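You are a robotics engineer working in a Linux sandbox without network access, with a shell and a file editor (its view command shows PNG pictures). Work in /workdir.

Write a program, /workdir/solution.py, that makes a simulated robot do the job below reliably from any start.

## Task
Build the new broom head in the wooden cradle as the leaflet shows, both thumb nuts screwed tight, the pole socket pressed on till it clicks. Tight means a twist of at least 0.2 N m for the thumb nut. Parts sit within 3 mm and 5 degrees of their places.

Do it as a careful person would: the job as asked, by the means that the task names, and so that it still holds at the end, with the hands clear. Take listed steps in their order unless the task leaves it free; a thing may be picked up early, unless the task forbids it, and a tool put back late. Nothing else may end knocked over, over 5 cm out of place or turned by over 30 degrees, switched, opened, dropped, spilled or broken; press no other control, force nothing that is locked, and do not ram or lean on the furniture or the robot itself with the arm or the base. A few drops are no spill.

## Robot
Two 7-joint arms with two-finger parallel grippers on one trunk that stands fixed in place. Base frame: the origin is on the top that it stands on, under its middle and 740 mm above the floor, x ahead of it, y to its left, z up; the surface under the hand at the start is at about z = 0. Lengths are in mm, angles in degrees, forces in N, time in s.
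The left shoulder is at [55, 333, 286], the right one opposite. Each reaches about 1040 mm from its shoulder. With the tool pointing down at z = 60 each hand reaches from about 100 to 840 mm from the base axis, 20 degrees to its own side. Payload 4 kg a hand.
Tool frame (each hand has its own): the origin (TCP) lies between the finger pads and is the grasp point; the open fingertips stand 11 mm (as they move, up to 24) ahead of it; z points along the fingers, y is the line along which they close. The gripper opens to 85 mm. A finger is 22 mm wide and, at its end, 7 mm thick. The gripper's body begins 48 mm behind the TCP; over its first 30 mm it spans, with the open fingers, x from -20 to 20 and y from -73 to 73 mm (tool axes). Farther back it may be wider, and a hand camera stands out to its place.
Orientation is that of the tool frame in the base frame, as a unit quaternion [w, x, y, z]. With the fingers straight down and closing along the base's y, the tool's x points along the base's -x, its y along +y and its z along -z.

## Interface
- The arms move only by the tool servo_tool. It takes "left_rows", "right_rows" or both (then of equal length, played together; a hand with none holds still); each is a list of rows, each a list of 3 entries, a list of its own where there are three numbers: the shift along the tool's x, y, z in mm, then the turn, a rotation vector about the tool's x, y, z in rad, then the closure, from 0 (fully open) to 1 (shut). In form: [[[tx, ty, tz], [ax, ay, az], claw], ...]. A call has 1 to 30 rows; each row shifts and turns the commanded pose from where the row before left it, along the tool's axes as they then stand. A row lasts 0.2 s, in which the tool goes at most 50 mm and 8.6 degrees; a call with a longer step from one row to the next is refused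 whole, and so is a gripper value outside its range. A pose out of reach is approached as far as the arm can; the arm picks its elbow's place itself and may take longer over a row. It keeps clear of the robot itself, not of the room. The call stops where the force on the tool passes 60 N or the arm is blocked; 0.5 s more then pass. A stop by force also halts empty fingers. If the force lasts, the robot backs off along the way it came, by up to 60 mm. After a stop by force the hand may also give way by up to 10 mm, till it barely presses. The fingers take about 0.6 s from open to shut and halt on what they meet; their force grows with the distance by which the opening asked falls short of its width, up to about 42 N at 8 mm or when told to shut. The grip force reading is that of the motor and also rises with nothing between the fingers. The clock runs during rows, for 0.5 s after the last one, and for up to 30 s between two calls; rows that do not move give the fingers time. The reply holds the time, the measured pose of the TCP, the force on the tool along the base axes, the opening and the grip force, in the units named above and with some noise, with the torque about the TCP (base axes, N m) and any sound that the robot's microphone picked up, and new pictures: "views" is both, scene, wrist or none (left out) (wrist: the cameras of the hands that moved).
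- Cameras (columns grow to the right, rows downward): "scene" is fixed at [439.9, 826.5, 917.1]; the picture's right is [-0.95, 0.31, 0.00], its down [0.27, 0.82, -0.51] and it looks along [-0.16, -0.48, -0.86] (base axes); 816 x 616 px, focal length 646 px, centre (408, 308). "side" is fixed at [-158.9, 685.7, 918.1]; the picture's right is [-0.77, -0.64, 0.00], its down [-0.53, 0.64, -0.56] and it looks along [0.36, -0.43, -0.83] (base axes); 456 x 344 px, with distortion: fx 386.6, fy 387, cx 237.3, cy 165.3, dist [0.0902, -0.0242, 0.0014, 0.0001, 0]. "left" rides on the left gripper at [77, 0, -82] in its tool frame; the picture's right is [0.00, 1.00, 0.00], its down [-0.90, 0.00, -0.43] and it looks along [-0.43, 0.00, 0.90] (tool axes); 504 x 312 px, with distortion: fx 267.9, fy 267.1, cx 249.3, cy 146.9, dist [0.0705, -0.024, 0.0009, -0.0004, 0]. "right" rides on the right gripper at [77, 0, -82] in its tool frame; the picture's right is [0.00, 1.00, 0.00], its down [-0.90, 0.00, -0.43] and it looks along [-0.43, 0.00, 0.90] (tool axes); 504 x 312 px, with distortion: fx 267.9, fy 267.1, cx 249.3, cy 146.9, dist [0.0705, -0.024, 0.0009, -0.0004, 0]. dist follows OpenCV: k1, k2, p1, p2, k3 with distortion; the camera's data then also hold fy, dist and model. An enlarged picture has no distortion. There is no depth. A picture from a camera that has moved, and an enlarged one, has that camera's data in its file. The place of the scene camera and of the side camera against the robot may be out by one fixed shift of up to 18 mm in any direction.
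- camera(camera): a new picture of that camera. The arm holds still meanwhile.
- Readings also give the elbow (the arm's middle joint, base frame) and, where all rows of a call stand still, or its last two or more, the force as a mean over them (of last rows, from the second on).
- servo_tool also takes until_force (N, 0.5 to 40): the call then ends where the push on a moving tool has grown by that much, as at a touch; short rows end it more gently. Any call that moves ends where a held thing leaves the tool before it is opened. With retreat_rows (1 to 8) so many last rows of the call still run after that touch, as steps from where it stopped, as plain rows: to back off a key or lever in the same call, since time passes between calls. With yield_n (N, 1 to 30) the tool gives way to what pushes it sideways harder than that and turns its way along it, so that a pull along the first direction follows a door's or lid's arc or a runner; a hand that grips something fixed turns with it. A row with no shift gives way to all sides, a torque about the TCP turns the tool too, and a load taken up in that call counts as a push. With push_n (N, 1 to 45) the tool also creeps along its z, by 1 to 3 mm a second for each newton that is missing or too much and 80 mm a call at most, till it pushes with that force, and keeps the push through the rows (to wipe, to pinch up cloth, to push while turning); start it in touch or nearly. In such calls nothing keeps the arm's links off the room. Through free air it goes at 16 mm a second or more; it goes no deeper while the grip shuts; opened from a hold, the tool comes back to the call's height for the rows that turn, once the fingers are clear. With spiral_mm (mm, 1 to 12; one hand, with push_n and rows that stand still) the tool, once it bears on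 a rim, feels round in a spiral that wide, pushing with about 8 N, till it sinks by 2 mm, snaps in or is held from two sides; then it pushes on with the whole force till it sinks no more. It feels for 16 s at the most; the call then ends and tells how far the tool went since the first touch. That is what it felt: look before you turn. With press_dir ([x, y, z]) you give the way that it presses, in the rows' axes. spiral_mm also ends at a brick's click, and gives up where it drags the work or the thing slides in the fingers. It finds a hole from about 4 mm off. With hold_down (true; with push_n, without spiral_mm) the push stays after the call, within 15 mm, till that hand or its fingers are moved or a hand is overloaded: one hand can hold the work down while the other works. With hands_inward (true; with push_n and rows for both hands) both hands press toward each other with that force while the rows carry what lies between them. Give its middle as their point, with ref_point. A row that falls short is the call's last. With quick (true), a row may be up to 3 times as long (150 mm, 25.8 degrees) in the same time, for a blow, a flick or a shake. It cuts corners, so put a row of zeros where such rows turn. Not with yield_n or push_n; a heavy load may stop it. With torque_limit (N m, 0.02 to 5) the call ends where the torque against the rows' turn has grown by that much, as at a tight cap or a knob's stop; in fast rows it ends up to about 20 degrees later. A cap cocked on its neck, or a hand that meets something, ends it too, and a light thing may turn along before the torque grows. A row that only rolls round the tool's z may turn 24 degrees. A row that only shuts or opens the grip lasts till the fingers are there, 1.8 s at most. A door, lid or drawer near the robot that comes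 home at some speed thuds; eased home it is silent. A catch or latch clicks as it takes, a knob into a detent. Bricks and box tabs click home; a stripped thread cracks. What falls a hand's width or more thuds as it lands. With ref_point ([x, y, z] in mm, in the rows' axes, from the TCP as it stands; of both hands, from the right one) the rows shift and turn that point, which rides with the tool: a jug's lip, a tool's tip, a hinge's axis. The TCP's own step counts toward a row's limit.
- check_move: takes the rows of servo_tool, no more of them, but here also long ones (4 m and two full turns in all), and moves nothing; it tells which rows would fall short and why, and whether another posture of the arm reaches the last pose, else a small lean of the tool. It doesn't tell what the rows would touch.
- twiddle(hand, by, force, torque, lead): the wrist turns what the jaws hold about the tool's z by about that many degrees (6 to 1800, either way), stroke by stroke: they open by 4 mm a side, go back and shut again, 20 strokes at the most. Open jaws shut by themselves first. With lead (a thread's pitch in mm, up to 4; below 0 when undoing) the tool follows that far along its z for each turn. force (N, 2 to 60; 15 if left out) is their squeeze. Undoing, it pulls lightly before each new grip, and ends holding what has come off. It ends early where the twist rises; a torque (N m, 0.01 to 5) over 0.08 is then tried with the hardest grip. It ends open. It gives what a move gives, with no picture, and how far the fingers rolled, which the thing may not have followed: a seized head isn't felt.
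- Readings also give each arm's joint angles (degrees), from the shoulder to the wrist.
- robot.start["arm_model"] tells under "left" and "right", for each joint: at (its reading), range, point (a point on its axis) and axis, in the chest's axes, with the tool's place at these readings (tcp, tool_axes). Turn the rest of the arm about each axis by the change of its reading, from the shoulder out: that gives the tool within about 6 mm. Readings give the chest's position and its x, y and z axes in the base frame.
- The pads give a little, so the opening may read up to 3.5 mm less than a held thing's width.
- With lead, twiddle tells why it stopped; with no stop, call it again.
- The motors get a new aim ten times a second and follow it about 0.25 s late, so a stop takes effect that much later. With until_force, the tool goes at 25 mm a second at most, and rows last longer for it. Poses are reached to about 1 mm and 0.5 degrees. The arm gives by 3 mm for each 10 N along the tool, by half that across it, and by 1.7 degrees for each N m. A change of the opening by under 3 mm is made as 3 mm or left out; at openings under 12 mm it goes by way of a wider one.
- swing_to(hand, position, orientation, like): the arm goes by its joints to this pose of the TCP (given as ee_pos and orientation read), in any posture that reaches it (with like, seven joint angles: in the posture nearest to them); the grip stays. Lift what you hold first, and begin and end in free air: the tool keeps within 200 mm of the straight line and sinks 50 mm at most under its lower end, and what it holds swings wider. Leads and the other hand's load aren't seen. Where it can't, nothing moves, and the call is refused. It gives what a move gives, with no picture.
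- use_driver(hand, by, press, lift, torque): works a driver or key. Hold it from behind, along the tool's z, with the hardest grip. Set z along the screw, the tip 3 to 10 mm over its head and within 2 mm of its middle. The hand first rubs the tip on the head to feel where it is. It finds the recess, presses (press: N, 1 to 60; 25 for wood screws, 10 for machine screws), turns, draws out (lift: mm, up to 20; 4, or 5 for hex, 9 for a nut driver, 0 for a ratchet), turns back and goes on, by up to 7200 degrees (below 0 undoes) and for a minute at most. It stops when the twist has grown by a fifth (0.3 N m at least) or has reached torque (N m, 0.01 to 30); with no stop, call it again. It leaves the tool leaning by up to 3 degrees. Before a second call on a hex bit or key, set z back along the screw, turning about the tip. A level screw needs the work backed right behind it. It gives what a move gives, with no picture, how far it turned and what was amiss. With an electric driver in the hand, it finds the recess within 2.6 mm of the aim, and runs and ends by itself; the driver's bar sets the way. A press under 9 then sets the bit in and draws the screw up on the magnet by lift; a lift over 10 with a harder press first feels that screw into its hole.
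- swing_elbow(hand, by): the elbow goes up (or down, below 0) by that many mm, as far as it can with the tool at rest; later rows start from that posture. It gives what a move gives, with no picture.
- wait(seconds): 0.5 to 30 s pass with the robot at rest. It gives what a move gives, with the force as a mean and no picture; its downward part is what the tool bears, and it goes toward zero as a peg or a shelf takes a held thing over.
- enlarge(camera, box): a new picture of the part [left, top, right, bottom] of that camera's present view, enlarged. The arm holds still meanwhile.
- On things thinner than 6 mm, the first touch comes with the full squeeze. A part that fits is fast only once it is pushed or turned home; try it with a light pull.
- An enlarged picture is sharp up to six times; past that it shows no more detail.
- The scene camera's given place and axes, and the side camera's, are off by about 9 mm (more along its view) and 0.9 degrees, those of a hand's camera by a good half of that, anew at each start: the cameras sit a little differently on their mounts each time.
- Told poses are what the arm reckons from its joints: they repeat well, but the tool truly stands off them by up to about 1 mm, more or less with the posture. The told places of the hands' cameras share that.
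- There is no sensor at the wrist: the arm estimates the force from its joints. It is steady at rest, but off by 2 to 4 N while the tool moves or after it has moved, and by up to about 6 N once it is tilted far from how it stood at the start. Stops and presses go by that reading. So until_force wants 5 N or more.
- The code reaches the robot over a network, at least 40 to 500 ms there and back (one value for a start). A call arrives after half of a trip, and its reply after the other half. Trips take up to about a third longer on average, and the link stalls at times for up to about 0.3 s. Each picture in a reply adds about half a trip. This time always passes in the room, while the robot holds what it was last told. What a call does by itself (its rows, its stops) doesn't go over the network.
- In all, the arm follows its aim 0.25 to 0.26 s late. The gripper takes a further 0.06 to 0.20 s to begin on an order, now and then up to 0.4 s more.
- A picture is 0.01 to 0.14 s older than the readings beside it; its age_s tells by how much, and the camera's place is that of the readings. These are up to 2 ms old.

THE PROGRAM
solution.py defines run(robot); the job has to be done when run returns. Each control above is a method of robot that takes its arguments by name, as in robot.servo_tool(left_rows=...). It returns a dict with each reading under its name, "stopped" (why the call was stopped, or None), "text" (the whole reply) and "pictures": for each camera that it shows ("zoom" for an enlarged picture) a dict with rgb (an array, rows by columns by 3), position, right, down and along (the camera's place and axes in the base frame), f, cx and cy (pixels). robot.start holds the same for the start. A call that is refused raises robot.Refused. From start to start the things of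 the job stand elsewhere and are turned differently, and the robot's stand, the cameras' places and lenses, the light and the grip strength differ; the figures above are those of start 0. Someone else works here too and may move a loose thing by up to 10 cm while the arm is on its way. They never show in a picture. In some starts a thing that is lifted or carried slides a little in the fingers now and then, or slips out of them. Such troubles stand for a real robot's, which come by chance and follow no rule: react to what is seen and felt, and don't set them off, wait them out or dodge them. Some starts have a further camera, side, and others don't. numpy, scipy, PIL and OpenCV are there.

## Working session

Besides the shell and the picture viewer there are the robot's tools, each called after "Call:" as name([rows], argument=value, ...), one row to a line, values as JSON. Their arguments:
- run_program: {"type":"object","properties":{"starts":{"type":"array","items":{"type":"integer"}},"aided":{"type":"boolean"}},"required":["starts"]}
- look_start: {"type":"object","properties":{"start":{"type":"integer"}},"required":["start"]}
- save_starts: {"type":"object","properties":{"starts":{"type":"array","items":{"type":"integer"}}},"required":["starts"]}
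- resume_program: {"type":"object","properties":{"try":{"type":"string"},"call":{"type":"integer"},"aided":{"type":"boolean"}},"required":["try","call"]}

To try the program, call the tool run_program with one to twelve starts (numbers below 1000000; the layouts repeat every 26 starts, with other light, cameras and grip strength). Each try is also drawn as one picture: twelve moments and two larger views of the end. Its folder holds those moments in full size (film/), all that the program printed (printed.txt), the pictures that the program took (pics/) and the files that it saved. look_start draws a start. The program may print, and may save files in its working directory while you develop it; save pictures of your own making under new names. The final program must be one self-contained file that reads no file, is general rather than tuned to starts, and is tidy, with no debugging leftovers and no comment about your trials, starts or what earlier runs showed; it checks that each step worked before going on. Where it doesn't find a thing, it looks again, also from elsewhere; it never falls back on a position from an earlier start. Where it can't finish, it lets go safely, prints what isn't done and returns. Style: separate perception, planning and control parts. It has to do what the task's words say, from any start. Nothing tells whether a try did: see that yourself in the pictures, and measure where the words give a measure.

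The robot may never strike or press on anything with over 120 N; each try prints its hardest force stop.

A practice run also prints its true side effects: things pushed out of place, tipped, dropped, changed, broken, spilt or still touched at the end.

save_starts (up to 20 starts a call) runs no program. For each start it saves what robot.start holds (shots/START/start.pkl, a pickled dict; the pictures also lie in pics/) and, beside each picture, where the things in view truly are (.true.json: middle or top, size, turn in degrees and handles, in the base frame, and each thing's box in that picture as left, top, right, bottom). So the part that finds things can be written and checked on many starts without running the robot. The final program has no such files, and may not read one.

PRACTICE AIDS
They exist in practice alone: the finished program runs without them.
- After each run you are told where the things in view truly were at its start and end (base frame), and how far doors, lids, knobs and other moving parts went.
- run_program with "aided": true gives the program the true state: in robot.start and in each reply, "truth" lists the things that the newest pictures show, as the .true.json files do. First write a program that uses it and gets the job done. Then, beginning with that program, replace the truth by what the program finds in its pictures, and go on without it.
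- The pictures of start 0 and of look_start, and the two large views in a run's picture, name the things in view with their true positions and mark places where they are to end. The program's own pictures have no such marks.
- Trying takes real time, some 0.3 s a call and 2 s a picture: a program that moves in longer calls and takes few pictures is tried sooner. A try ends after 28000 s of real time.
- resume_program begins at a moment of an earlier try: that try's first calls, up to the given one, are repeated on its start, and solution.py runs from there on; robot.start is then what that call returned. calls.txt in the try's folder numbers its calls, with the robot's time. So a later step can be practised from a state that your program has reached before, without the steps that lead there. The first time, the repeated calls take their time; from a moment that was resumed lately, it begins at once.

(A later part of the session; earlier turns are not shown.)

Call:
run_program(starts=[31018,31019,31020,31021,31022,31023])

```text
start 31018: the program ran to its end; ended at 1114 s after 455 calls; force stops 0; side effects: none; picture: runs/074_start31018/film.png
truly, at the start (base frame, mm): slotted frame middle [406.0, 201.0, 25.0], turned -87.0 degrees; bristle block middle [168.0, 611.0, 50.0], turned -108.0 degrees; bristle block middle [221.0, 594.0, 50.0], turned -108.0 degrees; bristle block middle [138.0, 516.0, 50.0], turned -108.0 degrees; bristle block middle [191.0, 499.0, 50.0], turned -108.0 degrees; squeegee strip middle [419.0, 609.0, 50.0], turned -89.0 degrees; head cover middle [173.0, 79.0, 23.0], turned -32.0 degrees; thumb nut middle [522.0, -15.0, 8.0], turned 11.0 degrees; thumb nut middle [451.0, -61.0, 8.0], turned -166.0 degrees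; pole socket middle [531.0, 52.0, 15.0], turned -27.0 degrees; bristle holder middle [179.0, 555.0, 18.0], turned -108.0 degrees; refill carton middle [660.0, -130.0, 60.0], turned -96.0 degrees; leaflet middle [619.0, 311.0, 133.0], turned -89.0 degrees
truly, at the end (base frame, mm): slotted frame middle [301.0, 310.0, 99.0], turned -90.0 degrees; bristle block middle [318.0, 264.0, 64.0], turned 90.0 degrees; bristle block middle [317.0, 357.0, 64.0], turned -89.0 degrees; bristle block middle [285.0, 265.0, 64.0], turned 90.0 degrees; bristle block middle [284.0, 356.0, 64.0], turned -89.0 degrees; squeegee strip middle [301.0, 311.0, 64.0], turned -90.0 degrees; head cover middle [300.0, 310.0, 109.0], turned -90.0 degrees; thumb nut middle [301.0, 208.0, 120.0], turned 48.0 degrees; thumb nut middle [301.0, 412.0, 120.0], turned -106.0 degrees; pole socket middle [300.0, 310.0, 145.0], turned 21.0 degrees
While fitting the cover: the part slipped out of the fingers.
The broom head is built.

start 31019: the program ran to its end; ended at 1039 s after 416 calls; force stops 0; side effects: none; picture: runs/074_start31019/film.png
truly, at the start (base frame, mm): slotted frame middle [438.0, -201.0, 25.0], turned -78.0 degrees; bristle block middle [180.0, 268.0, 50.0], turned -100.0 degrees; bristle block middle [235.0, 259.0, 50.0], turned -100.0 degrees; bristle block middle [163.0, 169.0, 50.0], turned -100.0 degrees; bristle block middle [218.0, 160.0, 50.0], turned -100.0 degrees; squeegee strip middle [487.0, 134.0, 50.0], turned -91.0 degrees; head cover middle [246.0, -511.0, 23.0], turned -85.0 degrees; thumb nut middle [424.0, -487.0, 8.0], turned 66.0 degrees; thumb nut middle [184.0, -136.0, 8.0], turned -57.0 degrees; pole socket middle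 [500.0, -379.0, 15.0], turned 31.0 degrees; strip holder middle [486.0, 134.0, 15.0], turned -91.0 degrees; refill carton middle [660.0, -530.0, 60.0], turned -96.0 degrees; leaflet middle [624.0, -90.0, 133.0], turned -90.0 degrees; bristle holder middle [199.0, 214.0, 18.0], turned -100.0 degrees
truly, at the end (base frame, mm): slotted frame middle [301.0, -91.0, 99.0], turned -90.0 degrees; bristle block middle [284.0, -45.0, 64.0], turned -90.0 degrees; bristle block middle [317.0, -44.0, 64.0], turned -90.0 degrees; bristle block middle [317.0, -137.0, 64.0], turned -90.0 degrees; bristle block middle [285.0, -137.0, 64.0], turned -89.0 degrees; squeegee strip middle [300.0, -91.0, 64.0], turned -90.0 degrees; head cover middle [300.0, -91.0, 109.0], turned -90.0 degrees; thumb nut middle [301.0, -193.0, 120.0], turned 101.0 degrees; thumb nut middle [300.0, 11.0, 120.0], turned -54.0 degrees; pole socket middle [300.0, -92.0, 145.0], turned 21.0 degrees
The broom head is built.

start 31020: the program ran to its end; ended at 1006 s after 420 calls; force stops 0; side effects: none; picture: runs/074_start31020/film.png
truly, at the start (base frame, mm): slotted frame middle [399.0, 386.0, 25.0], turned -94.0 degrees; bristle block middle [201.0, 627.0, 50.0], turned -83.0 degrees; bristle block middle [257.0, 634.0, 50.0], turned -83.0 degrees; bristle block middle [214.0, 528.0, 50.0], turned -83.0 degrees; bristle block middle [269.0, 535.0, 50.0], turned -83.0 degrees; squeegee strip middle [352.0, 682.0, 50.0], turned -85.0 degrees; head cover middle [234.0, 47.0, 23.0], turned 3.0 degrees; thumb nut middle [385.0, 228.0, 8.0], turned 76.0 degrees; thumb nut middle [183.0, 141.0, 8.0], turned 31.0 degrees; pole socket middle [398.0, 161.0, 15.0], turned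 78.0 degrees; leaflet middle [611.0, 228.0, 133.0], turned -92.0 degrees; bristle holder middle [235.0, 581.0, 18.0], turned -83.0 degrees; strip holder middle [351.0, 682.0, 15.0], turned -85.0 degrees; refill carton middle [660.0, -130.0, 60.0], turned -96.0 degrees
truly, at the end (base frame, mm): slotted frame middle [299.0, 310.0, 99.0], turned -90.0 degrees; bristle block middle [283.0, 264.0, 64.0], turned 90.0 degrees; bristle block middle [316.0, 264.0, 64.0], turned -90.0 degrees; bristle block middle [283.0, 356.0, 64.0], turned -90.0 degrees; bristle block middle [316.0, 356.0, 64.0], turned -90.0 degrees; squeegee strip middle [299.0, 310.0, 64.0], turned -90.0 degrees; head cover middle [299.0, 310.0, 109.0], turned 90.0 degrees; thumb nut middle [299.0, 412.0, 120.0], turned 48.0 degrees; thumb nut middle [299.0, 208.0, 120.0], turned -17.0 degrees; pole socket middle [299.0, 311.0, 145.0], turned -61.0 degrees
The broom head is built.

start 31021: the program ran to its end; ended at 1137 s after 412 calls; force stops 0; side effects: none; picture: runs/074_start31021/film.png
truly, at the start (base frame, mm): slotted frame middle [424.0, -114.0, 25.0], turned -117.0 degrees; bristle block middle [280.0, 274.0, 50.0], turned -95.0 degrees; bristle block middle [335.0, 269.0, 50.0], turned -95.0 degrees; bristle block middle [270.0, 175.0, 50.0], turned -95.0 degrees; bristle block middle [326.0, 170.0, 50.0], turned -95.0 degrees; squeegee strip middle [434.0, 190.0, 50.0], turned -90.0 degrees; head cover middle [240.0, -370.0, 23.0], turned -81.0 degrees; thumb nut middle [372.0, -558.0, 8.0], turned 110.0 degrees; thumb nut middle [571.0, -351.0, 8.0], turned -178.0 degrees; pole socket middle [362.0, -337.0, 15.0], turned -150.0 degrees; strip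 holder middle [433.0, 190.0, 15.0], turned -90.0 degrees; bristle holder middle [303.0, 222.0, 18.0], turned -95.0 degrees; leaflet middle [625.0, -70.0, 133.0], turned -89.0 degrees
truly, at the end (base frame, mm): slotted frame middle [299.0, -89.0, 99.0], turned 90.0 degrees; bristle block middle [315.0, -135.0, 64.0], turned -90.0 degrees; bristle block middle [282.0, -135.0, 64.0], turned 90.0 degrees; bristle block middle [315.0, -43.0, 64.0], turned -90.0 degrees; bristle block middle [282.0, -44.0, 64.0], turned -90.0 degrees; squeegee strip middle [299.0, -89.0, 64.0], turned -90.0 degrees; head cover middle [299.0, -89.0, 109.0], turned -90.0 degrees; thumb nut middle [299.0, 13.0, 120.0], turned 170.0 degrees; thumb nut middle [299.0, -191.0, 120.0], turned -145.0 degrees; pole socket middle [299.0, -89.0, 145.0], turned 21.0 degrees
The broom head is built.

start 31022: the program ran to its end; ended at 1081 s after 453 calls; force stops 0; side effects: none; picture: runs/074_start31022/film.png
truly, at the start (base frame, mm): slotted frame middle [238.0, -13.0, 25.0], turned -149.0 degrees; bristle block middle [195.0, 626.0, 50.0], turned -115.0 degrees; bristle block middle [245.0, 602.0, 50.0], turned -115.0 degrees; bristle block middle [152.0, 536.0, 50.0], turned -115.0 degrees; bristle block middle [203.0, 512.0, 50.0], turned -115.0 degrees; squeegee strip middle [357.0, 556.0, 50.0], turned -103.0 degrees; head cover middle [362.0, -198.0, 23.0], turned -178.0 degrees; thumb nut middle [508.0, -26.0, 8.0], turned -67.0 degrees; thumb nut middle [420.0, 181.0, 8.0], turned -28.0 degrees; pole socket middle [356.0, 155.0, 15.0], turned -116.0 degrees; bristle holder middle [199.0, 569.0, 18.0], turned -115.0 degrees; strip holder middle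 [355.0, 556.0, 15.0], turned -103.0 degrees; refill carton middle [610.0, -180.0, 60.0], turned -96.0 degrees
truly, at the end (base frame, mm): slotted frame middle [249.0, 260.0, 99.0], turned -90.0 degrees; bristle block middle [266.0, 214.0, 64.0], turned 90.0 degrees; bristle block middle [266.0, 306.0, 64.0], turned 90.0 degrees; bristle block middle [233.0, 214.0, 64.0], turned 90.0 degrees; bristle block middle [233.0, 306.0, 64.0], turned 90.0 degrees; squeegee strip middle [249.0, 260.0, 64.0], turned 90.0 degrees; head cover middle [250.0, 260.0, 108.0], turned -90.0 degrees; thumb nut middle [249.0, 158.0, 120.0], turned -37.0 degrees; thumb nut middle [249.0, 362.0, 120.0], turned -60.0 degrees; pole socket middle [250.0, 260.0, 145.0], turned 60.0 degrees
The broom head is built.

start 31023: the program ran to its end; ended at 1323 s after 446 calls; force stops 0; side effects: none; picture: runs/074_start31023/film.png
truly, at the start (base frame, mm): slotted frame middle [422.0, -2.0, 25.0], turned -73.0 degrees; bristle block middle [201.0, 273.0, 50.0], turned -101.0 degrees; bristle block middle [256.0, 262.0, 50.0], turned -101.0 degrees; bristle block middle [183.0, 174.0, 50.0], turned -101.0 degrees; bristle block middle [238.0, 164.0, 50.0], turned -101.0 degrees; squeegee strip middle [443.0, 258.0, 50.0], turned -86.0 degrees; head cover middle [224.0, -371.0, 23.0], turned 133.0 degrees; thumb nut middle [399.0, -258.0, 8.0], turned -50.0 degrees; thumb nut middle [404.0, -205.0, 8.0], turned 65.0 degrees; pole socket middle [487.0, -494.0, 15.0], turned -176.0 degrees; leaflet middle [604.0, -90.0, 133.0], turned -92.0 degrees; strip holder middle [442.0, 258.0, 15.0], turned -86.0 degrees; refill carton middle [660.0, -530.0, 60.0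], turned -96.0 degrees; bristle holder middle [219.0, 218.0, 18.0], turned -101.0 degrees
truly, at the end (base frame, mm): slotted frame middle [299.0, -91.0, 99.0], turned -90.0 degrees; bristle block middle [282.0, -45.0, 64.0], turned -90.0 degrees; bristle block middle [315.0, -44.0, 64.0], turned -90.0 degrees; bristle block middle [283.0, -137.0, 64.0], turned -90.0 degrees; bristle block middle [316.0, -137.0, 64.0], turned -90.0 degrees; squeegee strip middle [299.0, -90.0, 64.0], turned -90.0 degrees; head cover middle [299.0, -91.0, 109.0], turned 90.0 degrees; thumb nut middle [299.0, -193.0, 120.0], turned -73.0 degrees; thumb nut middle [299.0, 11.0, 120.0], turned 13.0 degrees; pole socket middle [299.0, -91.0, 145.0], turned 152.0 degrees
While fitting the strip: the part slipped out of the fingers.
The broom head is built.
```

```bash
cd /workdir && md5sum solution.py work/final_v14.py && wc -l solution.py
```

```text
dd9b46bac85cebfa95cf0bf58520c8e8  solution.py
dd9b46bac85cebfa95cf0bf58520c8e8  work/final_v14.py
2777 solution.py
```

Call:
run_program(starts=[31030,31031,31032,31033,31034,31035])

```text
start 31030: the program ran to its end; ended at 1080 s after 422 calls; force stops 0; side effects: none; picture: runs/075_start31030/film.png
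truly, at the start (base frame, mm): slotted frame middle [449.0, -102.0, 25.0], turned 95.0 degrees; bristle block middle [182.0, 191.0, 50.0], turned -122.0 degrees; bristle block middle [230.0, 161.0, 50.0], turned -122.0 degrees; bristle block middle [129.0, 106.0, 50.0], turned -122.0 degrees; bristle block middle [177.0, 76.0, 50.0], turned -122.0 degrees; squeegee strip middle [438.0, 156.0, 50.0], turned -106.0 degrees; head cover middle [410.0, -429.0, 23.0], turned 115.0 degrees; thumb nut middle [218.0, -104.0, 8.0], turned 104.0 degrees; thumb nut middle [487.0, -262.0, 8.0], turned -43.0 degrees; pole socket middle [359.0, -261.0, 15.0], turned -142.0 degrees; leaflet middle [627.0, -22.0, 133.0], turned -91.0 degrees; strip holder middle [437.0, 156.0, 15.0], turned -106.0 degrees
truly, at the end (base frame, mm): slotted frame middle [300.0, -41.0, 99.0], turned 90.0 degrees; bristle block middle [283.0, 5.0, 64.0], turned -90.0 degrees; bristle block middle [284.0, -87.0, 64.0], turned -90.0 degrees; bristle block middle [316.0, 5.0, 64.0], turned -89.0 degrees; bristle block middle [317.0, -87.0, 64.0], turned -90.0 degrees; squeegee strip middle [300.0, -40.0, 64.0], turned -90.0 degrees; head cover middle [300.0, -41.0, 109.0], turned -90.0 degrees; thumb nut middle [299.0, 61.0, 120.0], turned 138.0 degrees; thumb nut middle [300.0, -143.0, 120.0], turned -39.0 degrees; pole socket middle [300.0, -41.0, 145.0], turned 30.0 degrees
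The broom head is built.

start 31031: the program ran to its end; ended at 1142 s after 430 calls; force stops 0; side effects: none; picture: runs/075_start31031/film.png
truly, at the start (base frame, mm): slotted frame middle [438.0, -44.0, 25.0], turned -82.0 degrees; bristle block middle [121.0, 177.0, 50.0], turned -52.0 degrees; bristle block middle [164.0, 212.0, 50.0], turned -52.0 degrees; bristle block middle [183.0, 98.0, 50.0], turned -52.0 degrees; bristle block middle [227.0, 133.0, 50.0], turned -52.0 degrees; squeegee strip middle [379.0, 215.0, 50.0], turned -101.0 degrees; head cover middle [216.0, -466.0, 23.0], turned -170.0 degrees; thumb nut middle [210.0, -278.0, 8.0], turned 25.0 degrees; thumb nut middle [401.0, -349.0, 8.0], turned -93.0 degrees; pole socket middle [289.0, -377.0, 15.0], turned 163.0 degrees; refill carton middle [660.0, -530.0, 60.0], turned -96.0 degrees; leaflet middle [612.0, -41.0, 133.0], turned -86.0 degrees; strip holder middle [378.0, 215.0, 15.0], turned -101.0 degrees
truly, at the end (base frame, mm): slotted frame middle [301.0, -90.0, 99.0], turned -90.0 degrees; bristle block middle [285.0, -45.0, 64.0], turned -89.0 degrees; bristle block middle [318.0, -45.0, 64.0], turned -90.0 degrees; bristle block middle [318.0, -136.0, 64.0], turned -90.0 degrees; bristle block middle [285.0, -137.0, 64.0], turned -90.0 degrees; squeegee strip middle [301.0, -90.0, 64.0], turned 90.0 degrees; head cover middle [301.0, -90.0, 109.0], turned -90.0 degrees; thumb nut middle [301.0, 12.0, 120.0], turned 56.0 degrees; thumb nut middle [301.0, -192.0, 120.0], turned -94.0 degrees; pole socket middle [301.0, -90.0, 145.0], turned 21.0 degrees
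The broom head is built.

start 31032: the program ran to its end; ended at 1005 s after 431 calls; force stops 0; side effects: none; picture: runs/075_start31032/film.png
truly, at the start (base frame, mm): slotted frame middle [395.0, -83.0, 25.0], turned -88.0 degrees; bristle block middle [154.0, 181.0, 50.0], turned -92.0 degrees; bristle block middle [210.0, 179.0, 50.0], turned -92.0 degrees; bristle block middle [150.0, 81.0, 50.0], turned -92.0 degrees; bristle block middle [206.0, 79.0, 50.0], turned -92.0 degrees; squeegee strip middle [350.0, 177.0, 50.0], turned -72.0 degrees; head cover middle [230.0, -453.0, 23.0], turned 17.0 degrees; thumb nut middle [212.0, -218.0, 8.0], turned -6.0 degrees; thumb nut middle [424.0, -325.0, 8.0], turned 159.0 degrees; pole socket middle [384.0, -243.0, 15.0], turned 176.0 degrees; leaflet middle [613.0, -16.0, 133.0], turned -90.0 degrees; refill carton middle [660.0, -530.0, 60.0], turned -96.0 degrees; strip holder middle [349.0, 176.0, 15.0], turned -72.0 degrees
truly, at the end (base frame, mm): slotted frame middle [300.0, -89.0, 99.0], turned -90.0 degrees; bristle block middle [283.0, -43.0, 64.0], turned -90.0 degrees; bristle block middle [316.0, -43.0, 64.0], turned -89.0 degrees; bristle block middle [284.0, -136.0, 64.0], turned -89.0 degrees; bristle block middle [317.0, -135.0, 64.0], turned -89.0 degrees; squeegee strip middle [300.0, -89.0, 64.0], turned -89.0 degrees; head cover middle [299.0, -89.0, 108.0], turned 91.0 degrees; thumb nut middle [299.0, 12.0, 120.0], turned -7.0 degrees; thumb nut middle [301.0, -191.0, 120.0], turned 158.0 degrees; pole socket middle [299.0, -89.0, 145.0], turned 21.0 degrees
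The broom head is built.

start 31033: the program ran to its end; ended at 1108 s after 440 calls; force stops 0; side effects: none; picture: runs/075_start31033/film.png
truly, at the start (base frame, mm): slotted frame middle [421.0, -97.0, 25.0], turned -101.0 degrees; bristle block middle [164.0, 259.0, 50.0], turned -75.0 degrees; bristle block middle [218.0, 274.0, 50.0], turned -75.0 degrees; bristle block middle [190.0, 163.0, 50.0], turned -75.0 degrees; bristle block middle [244.0, 178.0, 50.0], turned -75.0 degrees; squeegee strip middle [348.0, 223.0, 50.0], turned -101.0 degrees; head cover middle [192.0, -349.0, 23.0], turned -75.0 degrees; thumb nut middle [183.0, -164.0, 8.0], turned 165.0 degrees; thumb nut middle [475.0, -322.0, 8.0], turned -167.0 degrees; pole socket middle [381.0, -403.0, 15.0], turned -50.0 degrees; leaflet middle [602.0, -76.0, 133.0], turned -88.0 degrees; refill carton middle [660.0, -530.0, 60.0], turned -96.0 degrees; strip holder middle [347.0, 223.0, 15.0], turned -101.0 degrees
truly, at the end (base frame, mm): slotted frame middle [299.0, -89.0, 99.0], turned -90.0 degrees; bristle block middle [283.0, -44.0, 64.0], turned -90.0 degrees; bristle block middle [316.0, -44.0, 64.0], turned -90.0 degrees; bristle block middle [283.0, -136.0, 64.0], turned -90.0 degrees; bristle block middle [316.0, -136.0, 64.0], turned -90.0 degrees; squeegee strip middle [299.0, -89.0, 64.0], turned 90.0 degrees; head cover middle [299.0, -90.0, 109.0], turned -90.0 degrees; thumb nut middle [299.0, -191.0, 120.0], turned 171.0 degrees; thumb nut middle [299.0, 13.0, 120.0], turned -101.0 degrees; pole socket middle [299.0, -90.0, 145.0], turned 150.0 degrees
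The broom head is built.

start 31034: the program ran to its end; ended at 1174 s after 432 calls; force stops 0; side effects: none; picture: runs/075_start31034/film.png
truly, at the start (base frame, mm): slotted frame middle [313.0, 194.0, 25.0], turned -92.0 degrees; bristle block middle [56.0, 571.0, 50.0], turned -55.0 degrees; bristle block middle [101.0, 604.0, 50.0], turned -55.0 degrees; bristle block middle [113.0, 490.0, 50.0], turned -55.0 degrees; bristle block middle [159.0, 522.0, 50.0], turned -55.0 degrees; squeegee strip middle [310.0, 463.0, 50.0], turned -101.0 degrees; head cover middle [145.0, -17.0, 23.0], turned 119.0 degrees; thumb nut middle [281.0, -174.0, 8.0], turned -24.0 degrees; thumb nut middle [68.0, 241.0, 8.0], turned 2.0 degrees; pole socket middle [113.0, -186.0, 15.0], turned -115.0 degrees; leaflet middle [518.0, 196.0, 133.0], turned -88.0 degrees; bristle holder middle [107.0, 547.0, 18.0], turned -55.0 degrees; refill carton middle [560.0, -230.0, 60.0], turned -96.0 degrees
truly, at the end (base frame, mm): slotted frame middle [201.0, 210.0, 99.0], turned -90.0 degrees; bristle block middle [185.0, 164.0, 64.0], turned 90.0 degrees; bristle block middle [218.0, 164.0, 64.0], turned 90.0 degrees; bristle block middle [184.0, 256.0, 64.0], turned 90.0 degrees; bristle block middle [217.0, 256.0, 64.0], turned 90.0 degrees; squeegee strip middle [201.0, 210.0, 64.0], turned 90.0 degrees; head cover middle [201.0, 210.0, 109.0], turned 90.0 degrees; thumb nut middle [201.0, 108.0, 120.0], turned -79.0 degrees; thumb nut middle [200.0, 312.0, 120.0], turned 65.0 degrees; pole socket middle [201.0, 210.0, 145.0], turned 39.0 degrees
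The broom head is built.

start 31035: the program ran to its end; ended at 1128 s after 428 calls; force stops 0; side effects: none; picture: runs/075_start31035/film.png
truly, at the start (base frame, mm): slotted frame middle [417.0, 179.0, 25.0], turned -94.0 degrees; bristle block middle [173.0, 562.0, 50.0], turned -82.0 degrees; bristle block middle [228.0, 570.0, 50.0], turned -82.0 degrees; bristle block middle [187.0, 463.0, 50.0], turned -82.0 degrees; bristle block middle [243.0, 471.0, 50.0], turned -82.0 degrees; squeegee strip middle [391.0, 552.0, 50.0], turned -80.0 degrees; head cover middle [103.0, -136.0, 23.0], turned 13.0 degrees; thumb nut middle [268.0, -53.0, 8.0], turned 18.0 degrees; thumb nut middle [399.0, 17.0, 8.0], turned 152.0 degrees; pole socket middle [115.0, 75.0, 15.0], turned -47.0 degrees; strip holder middle [390.0, 552.0, 15.0], turned -80.0 degrees; bristle holder middle [208.0, 516.0, 18.0], turned -82.0 degrees; leaflet middle [595.0, 286.0, 133.0], turned -88.0 degrees; refill carton middle [660.0, -230.0, 60.0], turned -96.0 degrees
truly, at the end (base frame, mm): slotted frame middle [300.0, 210.0, 99.0], turned -90.0 degrees; bristle block middle [284.0, 163.0, 64.0], turned 90.0 degrees; bristle block middle [317.0, 163.0, 64.0], turned 90.0 degrees; bristle block middle [283.0, 255.0, 64.0], turned 90.0 degrees; bristle block middle [316.0, 256.0, 64.0], turned -90.0 degrees; squeegee strip middle [300.0, 209.0, 64.0], turned -90.0 degrees; head cover middle [300.0, 210.0, 109.0], turned 90.0 degrees; thumb nut middle [300.0, 108.0, 120.0], turned -9.0 degrees; thumb nut middle [300.0, 312.0, 120.0], turned 157.0 degrees; pole socket middle [300.0, 210.0, 145.0], turned -120.0 degrees
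While fitting the block: the block is not where it was.
The broom head is built.
```

View /workdir/runs/075_start31035/film.png

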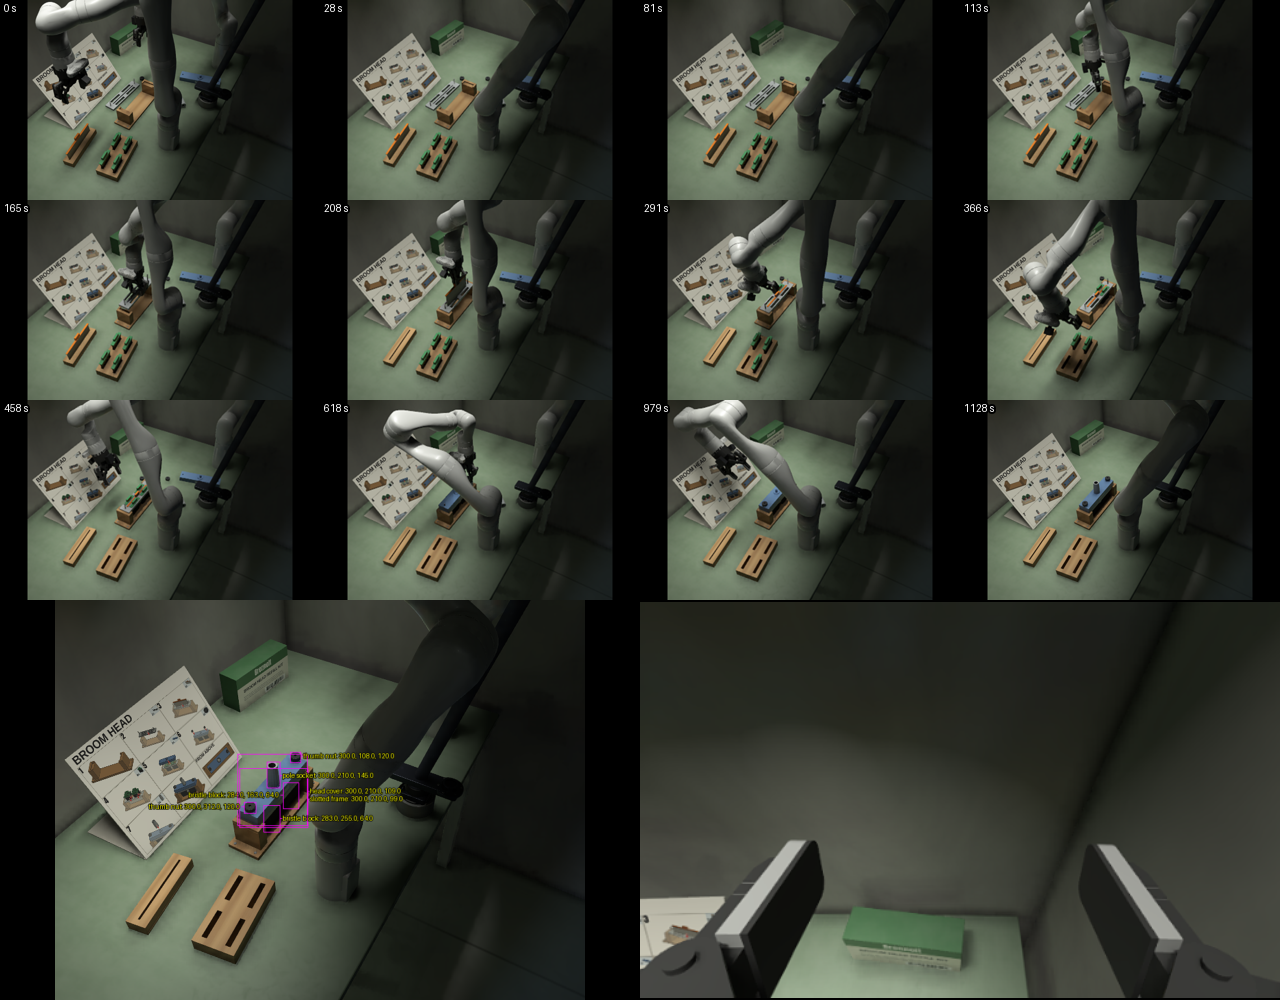

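Call:
run_program(starts=[31036,31037,31038,31039,31040,31041])

```text
start 31036: the program ran to its end; ended at 1088 s after 449 calls; force stops 0; side effects: none; picture: runs/076_start31036/film.png
truly, at the start (base frame, mm): slotted frame middle [428.0, -29.0, 25.0], turned -102.0 degrees; bristle block middle [286.0, 284.0, 50.0], turned -100.0 degrees; bristle block middle [341.0, 275.0, 50.0], turned -100.0 degrees; bristle block middle [269.0, 186.0, 50.0], turned -100.0 degrees; bristle block middle [324.0, 176.0, 50.0], turned -100.0 degrees; squeegee strip middle [493.0, 231.0, 50.0], turned -63.0 degrees; head cover middle [358.0, -417.0, 23.0], turned 13.0 degrees; thumb nut middle [166.0, -8.0, 8.0], turned -16.0 degrees; thumb nut middle [158.0, -390.0, 8.0], turned 32.0 degrees; pole socket middle [420.0, -296.0, 15.0], turned 151.0 degrees; strip holder middle [492.0, 231.0, 15.0], turned -63.0 degrees; bristle holder middle [305.0, 230.0, 18.0], turned -100.0 degrees; leaflet middle [624.0, -154.0, 133.0], turned -89.0 degrees; refill carton middle [660.0, -530.0, 60.0], turned -96.0 degrees
truly, at the end (base frame, mm): slotted frame middle [301.0, -91.0, 99.0], turned -90.0 degrees; bristle block middle [284.0, -44.0, 64.0], turned -90.0 degrees; bristle block middle [316.0, -44.0, 64.0], turned 90.0 degrees; bristle block middle [284.0, -137.0, 64.0], turned -90.0 degrees; bristle block middle [317.0, -137.0, 64.0], turned -90.0 degrees; squeegee strip middle [300.0, -90.0, 64.0], turned -90.0 degrees; head cover middle [301.0, -90.0, 109.0], turned 90.0 degrees; thumb nut middle [301.0, -193.0, 120.0], turned -100.0 degrees; thumb nut middle [300.0, 11.0, 120.0], turned -16.0 degrees; pole socket middle [301.0, -90.0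, 145.0], turned -41.0 degrees
While fitting the frame: the part slipped out of the fingers.
The broom head is built.

start 31037: the program ran to its end; ended at 1020 s after 432 calls; force stops 0; side effects: none; picture: runs/076_start31037/film.png
truly, at the start (base frame, mm): slotted frame middle [375.0, -56.0, 25.0], turned -103.0 degrees; bristle block middle [237.0, 333.0, 50.0], turned -119.0 degrees; bristle block middle [286.0, 306.0, 50.0], turned -119.0 degrees; bristle block middle [189.0, 245.0, 50.0], turned -119.0 degrees; bristle block middle [238.0, 218.0, 50.0], turned -119.0 degrees; squeegee strip middle [387.0, 245.0, 50.0], turned -88.0 degrees; head cover middle [251.0, -339.0, 23.0], turned 174.0 degrees; thumb nut middle [65.0, -66.0, 8.0], turned 132.0 degrees; thumb nut middle [393.0, -246.0, 8.0], turned 83.0 degrees; pole socket middle [297.0, -221.0, 14.0], turned -146.0 degrees; leaflet middle [566.0, -37.0, 133.0], turned -93.0 degrees; strip holder middle [386.0, 245.0, 15.0], turned -88.0 degrees; refill carton middle [610.0, -480.0, 60.0], turned -96.0 degrees; bristle holder middle [237.0, 276.0, 18.0], turned -119.0 degrees
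truly, at the end (base frame, mm): slotted frame middle [251.0, -40.0, 99.0], turned -90.0 degrees; bristle block middle [235.0, 6.0, 64.0], turned -90.0 degrees; bristle block middle [234.0, -86.0, 64.0], turned 90.0 degrees; bristle block middle [267.0, 6.0, 64.0], turned -89.0 degrees; bristle block middle [268.0, -86.0, 64.0], turned -90.0 degrees; squeegee strip middle [251.0, -41.0, 64.0], turned 90.0 degrees; head cover middle [250.0, -40.0, 109.0], turned 91.0 degrees; thumb nut middle [250.0, 62.0, 120.0], turned 107.0 degrees; thumb nut middle [251.0, -142.0, 120.0], turned 56.0 degrees; pole socket middle [251.0, -40.0, 145.0], turned 44.0 degrees
The broom head is built.

start 31038: the program ran to its end; ended at 1224 s after 503 calls; force stops 0; side effects: none; picture: runs/076_start31038/film.png
truly, at the start (base frame, mm): slotted frame middle [456.0, -11.0, 25.0], turned 81.0 degrees; bristle block middle [231.0, 331.0, 50.0], turned -53.0 degrees; bristle block middle [276.0, 365.0, 50.0], turned -53.0 degrees; bristle block middle [292.0, 251.0, 50.0], turned -53.0 degrees; bristle block middle [337.0, 285.0, 50.0], turned -53.0 degrees; squeegee strip middle [484.0, 269.0, 50.0], turned -70.0 degrees; head cover middle [321.0, -436.0, 23.0], turned -114.0 degrees; thumb nut middle [429.0, -488.0, 8.0], turned -28.0 degrees; thumb nut middle [378.0, -9.0, 8.0], turned 10.0 degrees; pole socket middle [151.0, -244.0, 15.0], turned -18.0 degrees; leaflet middle [620.0, -92.0, 133.0], turned -89.0 degrees; strip holder middle [483.0, 268.0, 15.0], turned -70.0 degrees; bristle holder middle [284.0, 308.0, 18.0], turned -53.0 degrees
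truly, at the end (base frame, mm): slotted frame middle [301.0, -41.0, 99.0], turned 90.0 degrees; bristle block middle [285.0, 6.0, 64.0], turned -90.0 degrees; bristle block middle [318.0, 6.0, 64.0], turned -90.0 degrees; bristle block middle [285.0, -87.0, 64.0], turned -90.0 degrees; bristle block middle [318.0, -87.0, 64.0], turned -90.0 degrees; squeegee strip middle [301.0, -41.0, 64.0], turned -90.0 degrees; head cover middle [301.0, -41.0, 109.0], turned 90.0 degrees; thumb nut middle [301.0, -143.0, 120.0], turned -26.0 degrees; thumb nut middle [301.0, 61.0, 120.0], turned -21.0 degrees; pole socket middle [301.0, -41.0, 145.0], turned 31.0 degrees
While fitting the cover: the part slipped out of the fingers.
While fitting the cover: the part slipped out of the fingers.
While fitting the cover: the part slipped out of the fingers.
The broom head is built.

start 31039: the program ran to its end; ended at 1026 s after 413 calls; force stops 0; side effects: none; picture: runs/076_start31039/film.png
truly, at the start (base frame, mm): slotted frame middle [468.0, -202.0, 25.0], turned -86.0 degrees; bristle block middle [256.0, 286.0, 50.0], turned -95.0 degrees; bristle block middle [312.0, 281.0, 50.0], turned -95.0 degrees; bristle block middle [247.0, 186.0, 50.0], turned -95.0 degrees; bristle block middle [303.0, 181.0, 50.0], turned -95.0 degrees; squeegee strip middle [416.0, 192.0, 50.0], turned -80.0 degrees; head cover middle [172.0, -442.0, 23.0], turned 79.0 degrees; thumb nut middle [350.0, -326.0, 8.0], turned -156.0 degrees; thumb nut middle [393.0, -136.0, 8.0], turned 95.0 degrees; pole socket middle [255.0, -286.0, 15.0], turned 164.0 degrees; strip holder middle [415.0, 192.0, 15.0], turned -80.0 degrees; leaflet middle [616.0, -8.0, 133.0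], turned -90.0 degrees; bristle holder middle [280.0, 233.0, 18.0], turned -95.0 degrees
truly, at the end (base frame, mm): slotted frame middle [301.0, -89.0, 99.0], turned -90.0 degrees; bristle block middle [285.0, -43.0, 64.0], turned -90.0 degrees; bristle block middle [318.0, -42.0, 64.0], turned 90.0 degrees; bristle block middle [285.0, -135.0, 64.0], turned -90.0 degrees; bristle block middle [318.0, -135.0, 64.0], turned -90.0 degrees; squeegee strip middle [300.0, -88.0, 64.0], turned -90.0 degrees; head cover middle [301.0, -89.0, 109.0], turned 90.0 degrees; thumb nut middle [301.0, -191.0, 120.0], turned 174.0 degrees; thumb nut middle [300.0, 13.0, 120.0], turned 42.0 degrees; pole socket middle [301.0, -89.0, 145.0], turned 30.0 degrees
The broom head is built.

start 31040: the program ran to its end; ended at 1218 s after 478 calls; force stops 0; side effects: none; picture: runs/076_start31040/film.png
truly, at the start (base frame, mm): slotted frame middle [427.0, -134.0, 25.0], turned -80.0 degrees; bristle block middle [290.0, 244.0, 50.0], turned -81.0 degrees; bristle block middle [345.0, 252.0, 50.0], turned -81.0 degrees; bristle block middle [305.0, 145.0, 50.0], turned -81.0 degrees; bristle block middle [360.0, 153.0, 50.0], turned -81.0 degrees; squeegee strip middle [468.0, 227.0, 50.0], turned -94.0 degrees; head cover middle [251.0, -488.0, 23.0], turned -160.0 degrees; thumb nut middle [363.0, -334.0, 8.0], turned 115.0 degrees; thumb nut middle [215.0, -69.0, 8.0], turned 21.0 degrees; pole socket middle [191.0, -250.0, 15.0], turned -156.0 degrees; leaflet middle [606.0, -131.0, 133.0], turned -93.0 degrees; refill carton middle [660.0, -530.0, 60.0], turned -96.0 degrees; bristle holder middle [325.0, 198.0, 18.0], turned -81.0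 degrees; strip holder middle [466.0, 227.0, 15.0], turned -94.0 degrees
truly, at the end (base frame, mm): slotted frame middle [301.0, -89.0, 99.0], turned -90.0 degrees; bristle block middle [285.0, -44.0, 64.0], turned -90.0 degrees; bristle block middle [317.0, -43.0, 64.0], turned -90.0 degrees; bristle block middle [285.0, -136.0, 64.0], turned -90.0 degrees; bristle block middle [318.0, -136.0, 64.0], turned -90.0 degrees; squeegee strip middle [301.0, -89.0, 64.0], turned -90.0 degrees; head cover middle [301.0, -89.0, 109.0], turned -90.0 degrees; thumb nut middle [301.0, -191.0, 120.0], turned 116.0 degrees; thumb nut middle [301.0, 13.0, 120.0], turned 1.0 degrees; pole socket middle [301.0, -89.0, 145.0], turned 19.0 degrees
While fitting the cover: the part slipped out of the fingers.
While fitting the nut: the nut is not where it was.
The broom head is built.

start 31041: the program ran to its end; ended at 1050 s after 397 calls; force stops 0; side effects: none; picture: runs/076_start31041/film.png
truly, at the start (base frame, mm): slotted frame middle [437.0, -98.0, 25.0], turned -77.0 degrees; bristle block middle [224.0, 275.0, 50.0], turned -86.0 degrees; bristle block middle [280.0, 279.0, 50.0], turned -86.0 degrees; bristle block middle [231.0, 175.0, 50.0], turned -86.0 degrees; bristle block middle [287.0, 179.0, 50.0], turned -86.0 degrees; squeegee strip middle [413.0, 218.0, 50.0], turned -97.0 degrees; head cover middle [201.0, -167.0, 23.0], turned 80.0 degrees; thumb nut middle [376.0, -251.0, 8.0], turned 99.0 degrees; thumb nut middle [336.0, -525.0, 8.0], turned 5.0 degrees; pole socket middle [330.0, -334.0, 15.0], turned -97.0 degrees; leaflet middle [608.0, -13.0, 133.0], turned -91.0 degrees; strip holder middle [412.0, 218.0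, 15.0], turned -97.0 degrees; refill carton middle [660.0, -530.0, 60.0], turned -96.0 degrees; bristle holder middle [255.0, 227.0, 18.0], turned -86.0 degrees
truly, at the end (base frame, mm): slotted frame middle [301.0, -90.0, 99.0], turned -90.0 degrees; bristle block middle [285.0, -45.0, 64.0], turned -89.0 degrees; bristle block middle [318.0, -45.0, 64.0], turned -90.0 degrees; bristle block middle [285.0, -137.0, 64.0], turned -90.0 degrees; bristle block middle [318.0, -136.0, 64.0], turned -90.0 degrees; squeegee strip middle [301.0, -89.0, 64.0], turned -90.0 degrees; head cover middle [301.0, -90.0, 109.0], turned -90.0 degrees; thumb nut middle [301.0, 12.0, 120.0], turned 103.0 degrees; thumb nut middle [301.0, -192.0, 120.0], turned 70.0 degrees; pole socket middle [301.0, -90.0, 145.0], turned 149.0 degrees
The broom head is built.
```

```bash
cd /workdir && ls runs | tail -30; ls runs/076_start31038; cat runs/076_start31038/printed.txt; head -5 runs/076_start31038/calls.txt | cut -c1-300; grep -n -i "twiddle" runs/076_start31038/calls.txt | cut -c1-400; grep -n -i -E "click|thud|crack" runs/076_start31038/calls.txt | cut -c1-300
```

```text
070_start31014
070_start31015
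070_start31016
070_start31017
071_start31024
071_start31025
071_start31026
071_start31027
071_start31028
071_start31029
072_start31024
073_start31026
074_start31018
074_start31019
074_start31020
074_start31021
074_start31022
074_start31023
075_start31030
075_start31031
075_start31032
075_start31033
075_start31034
075_start31035
076_start31036
076_start31037
076_start31038
076_start31039
076_start31040
076_start31041
calls.txt
film
film.png
pics
printed.txt
solution.py
While fitting the cover: the part slipped out of the fingers.
While fitting the cover: the part slipped out of the fingers.
While fitting the cover: the part slipped out of the fingers.
The broom head is built.
1 7.9 s swing_to
2 10.6 s swing_to
3 10.8 s camera
4 17.6 s swing_to
5 17.8 s camera
373:373 741.5 s twiddle
374:374 813.6 s twiddle
375:375 854.1 s twiddle
421:421 981.3 s twiddle
422:422 1053.5 s twiddle
423:423 1093.6 s twiddle
```

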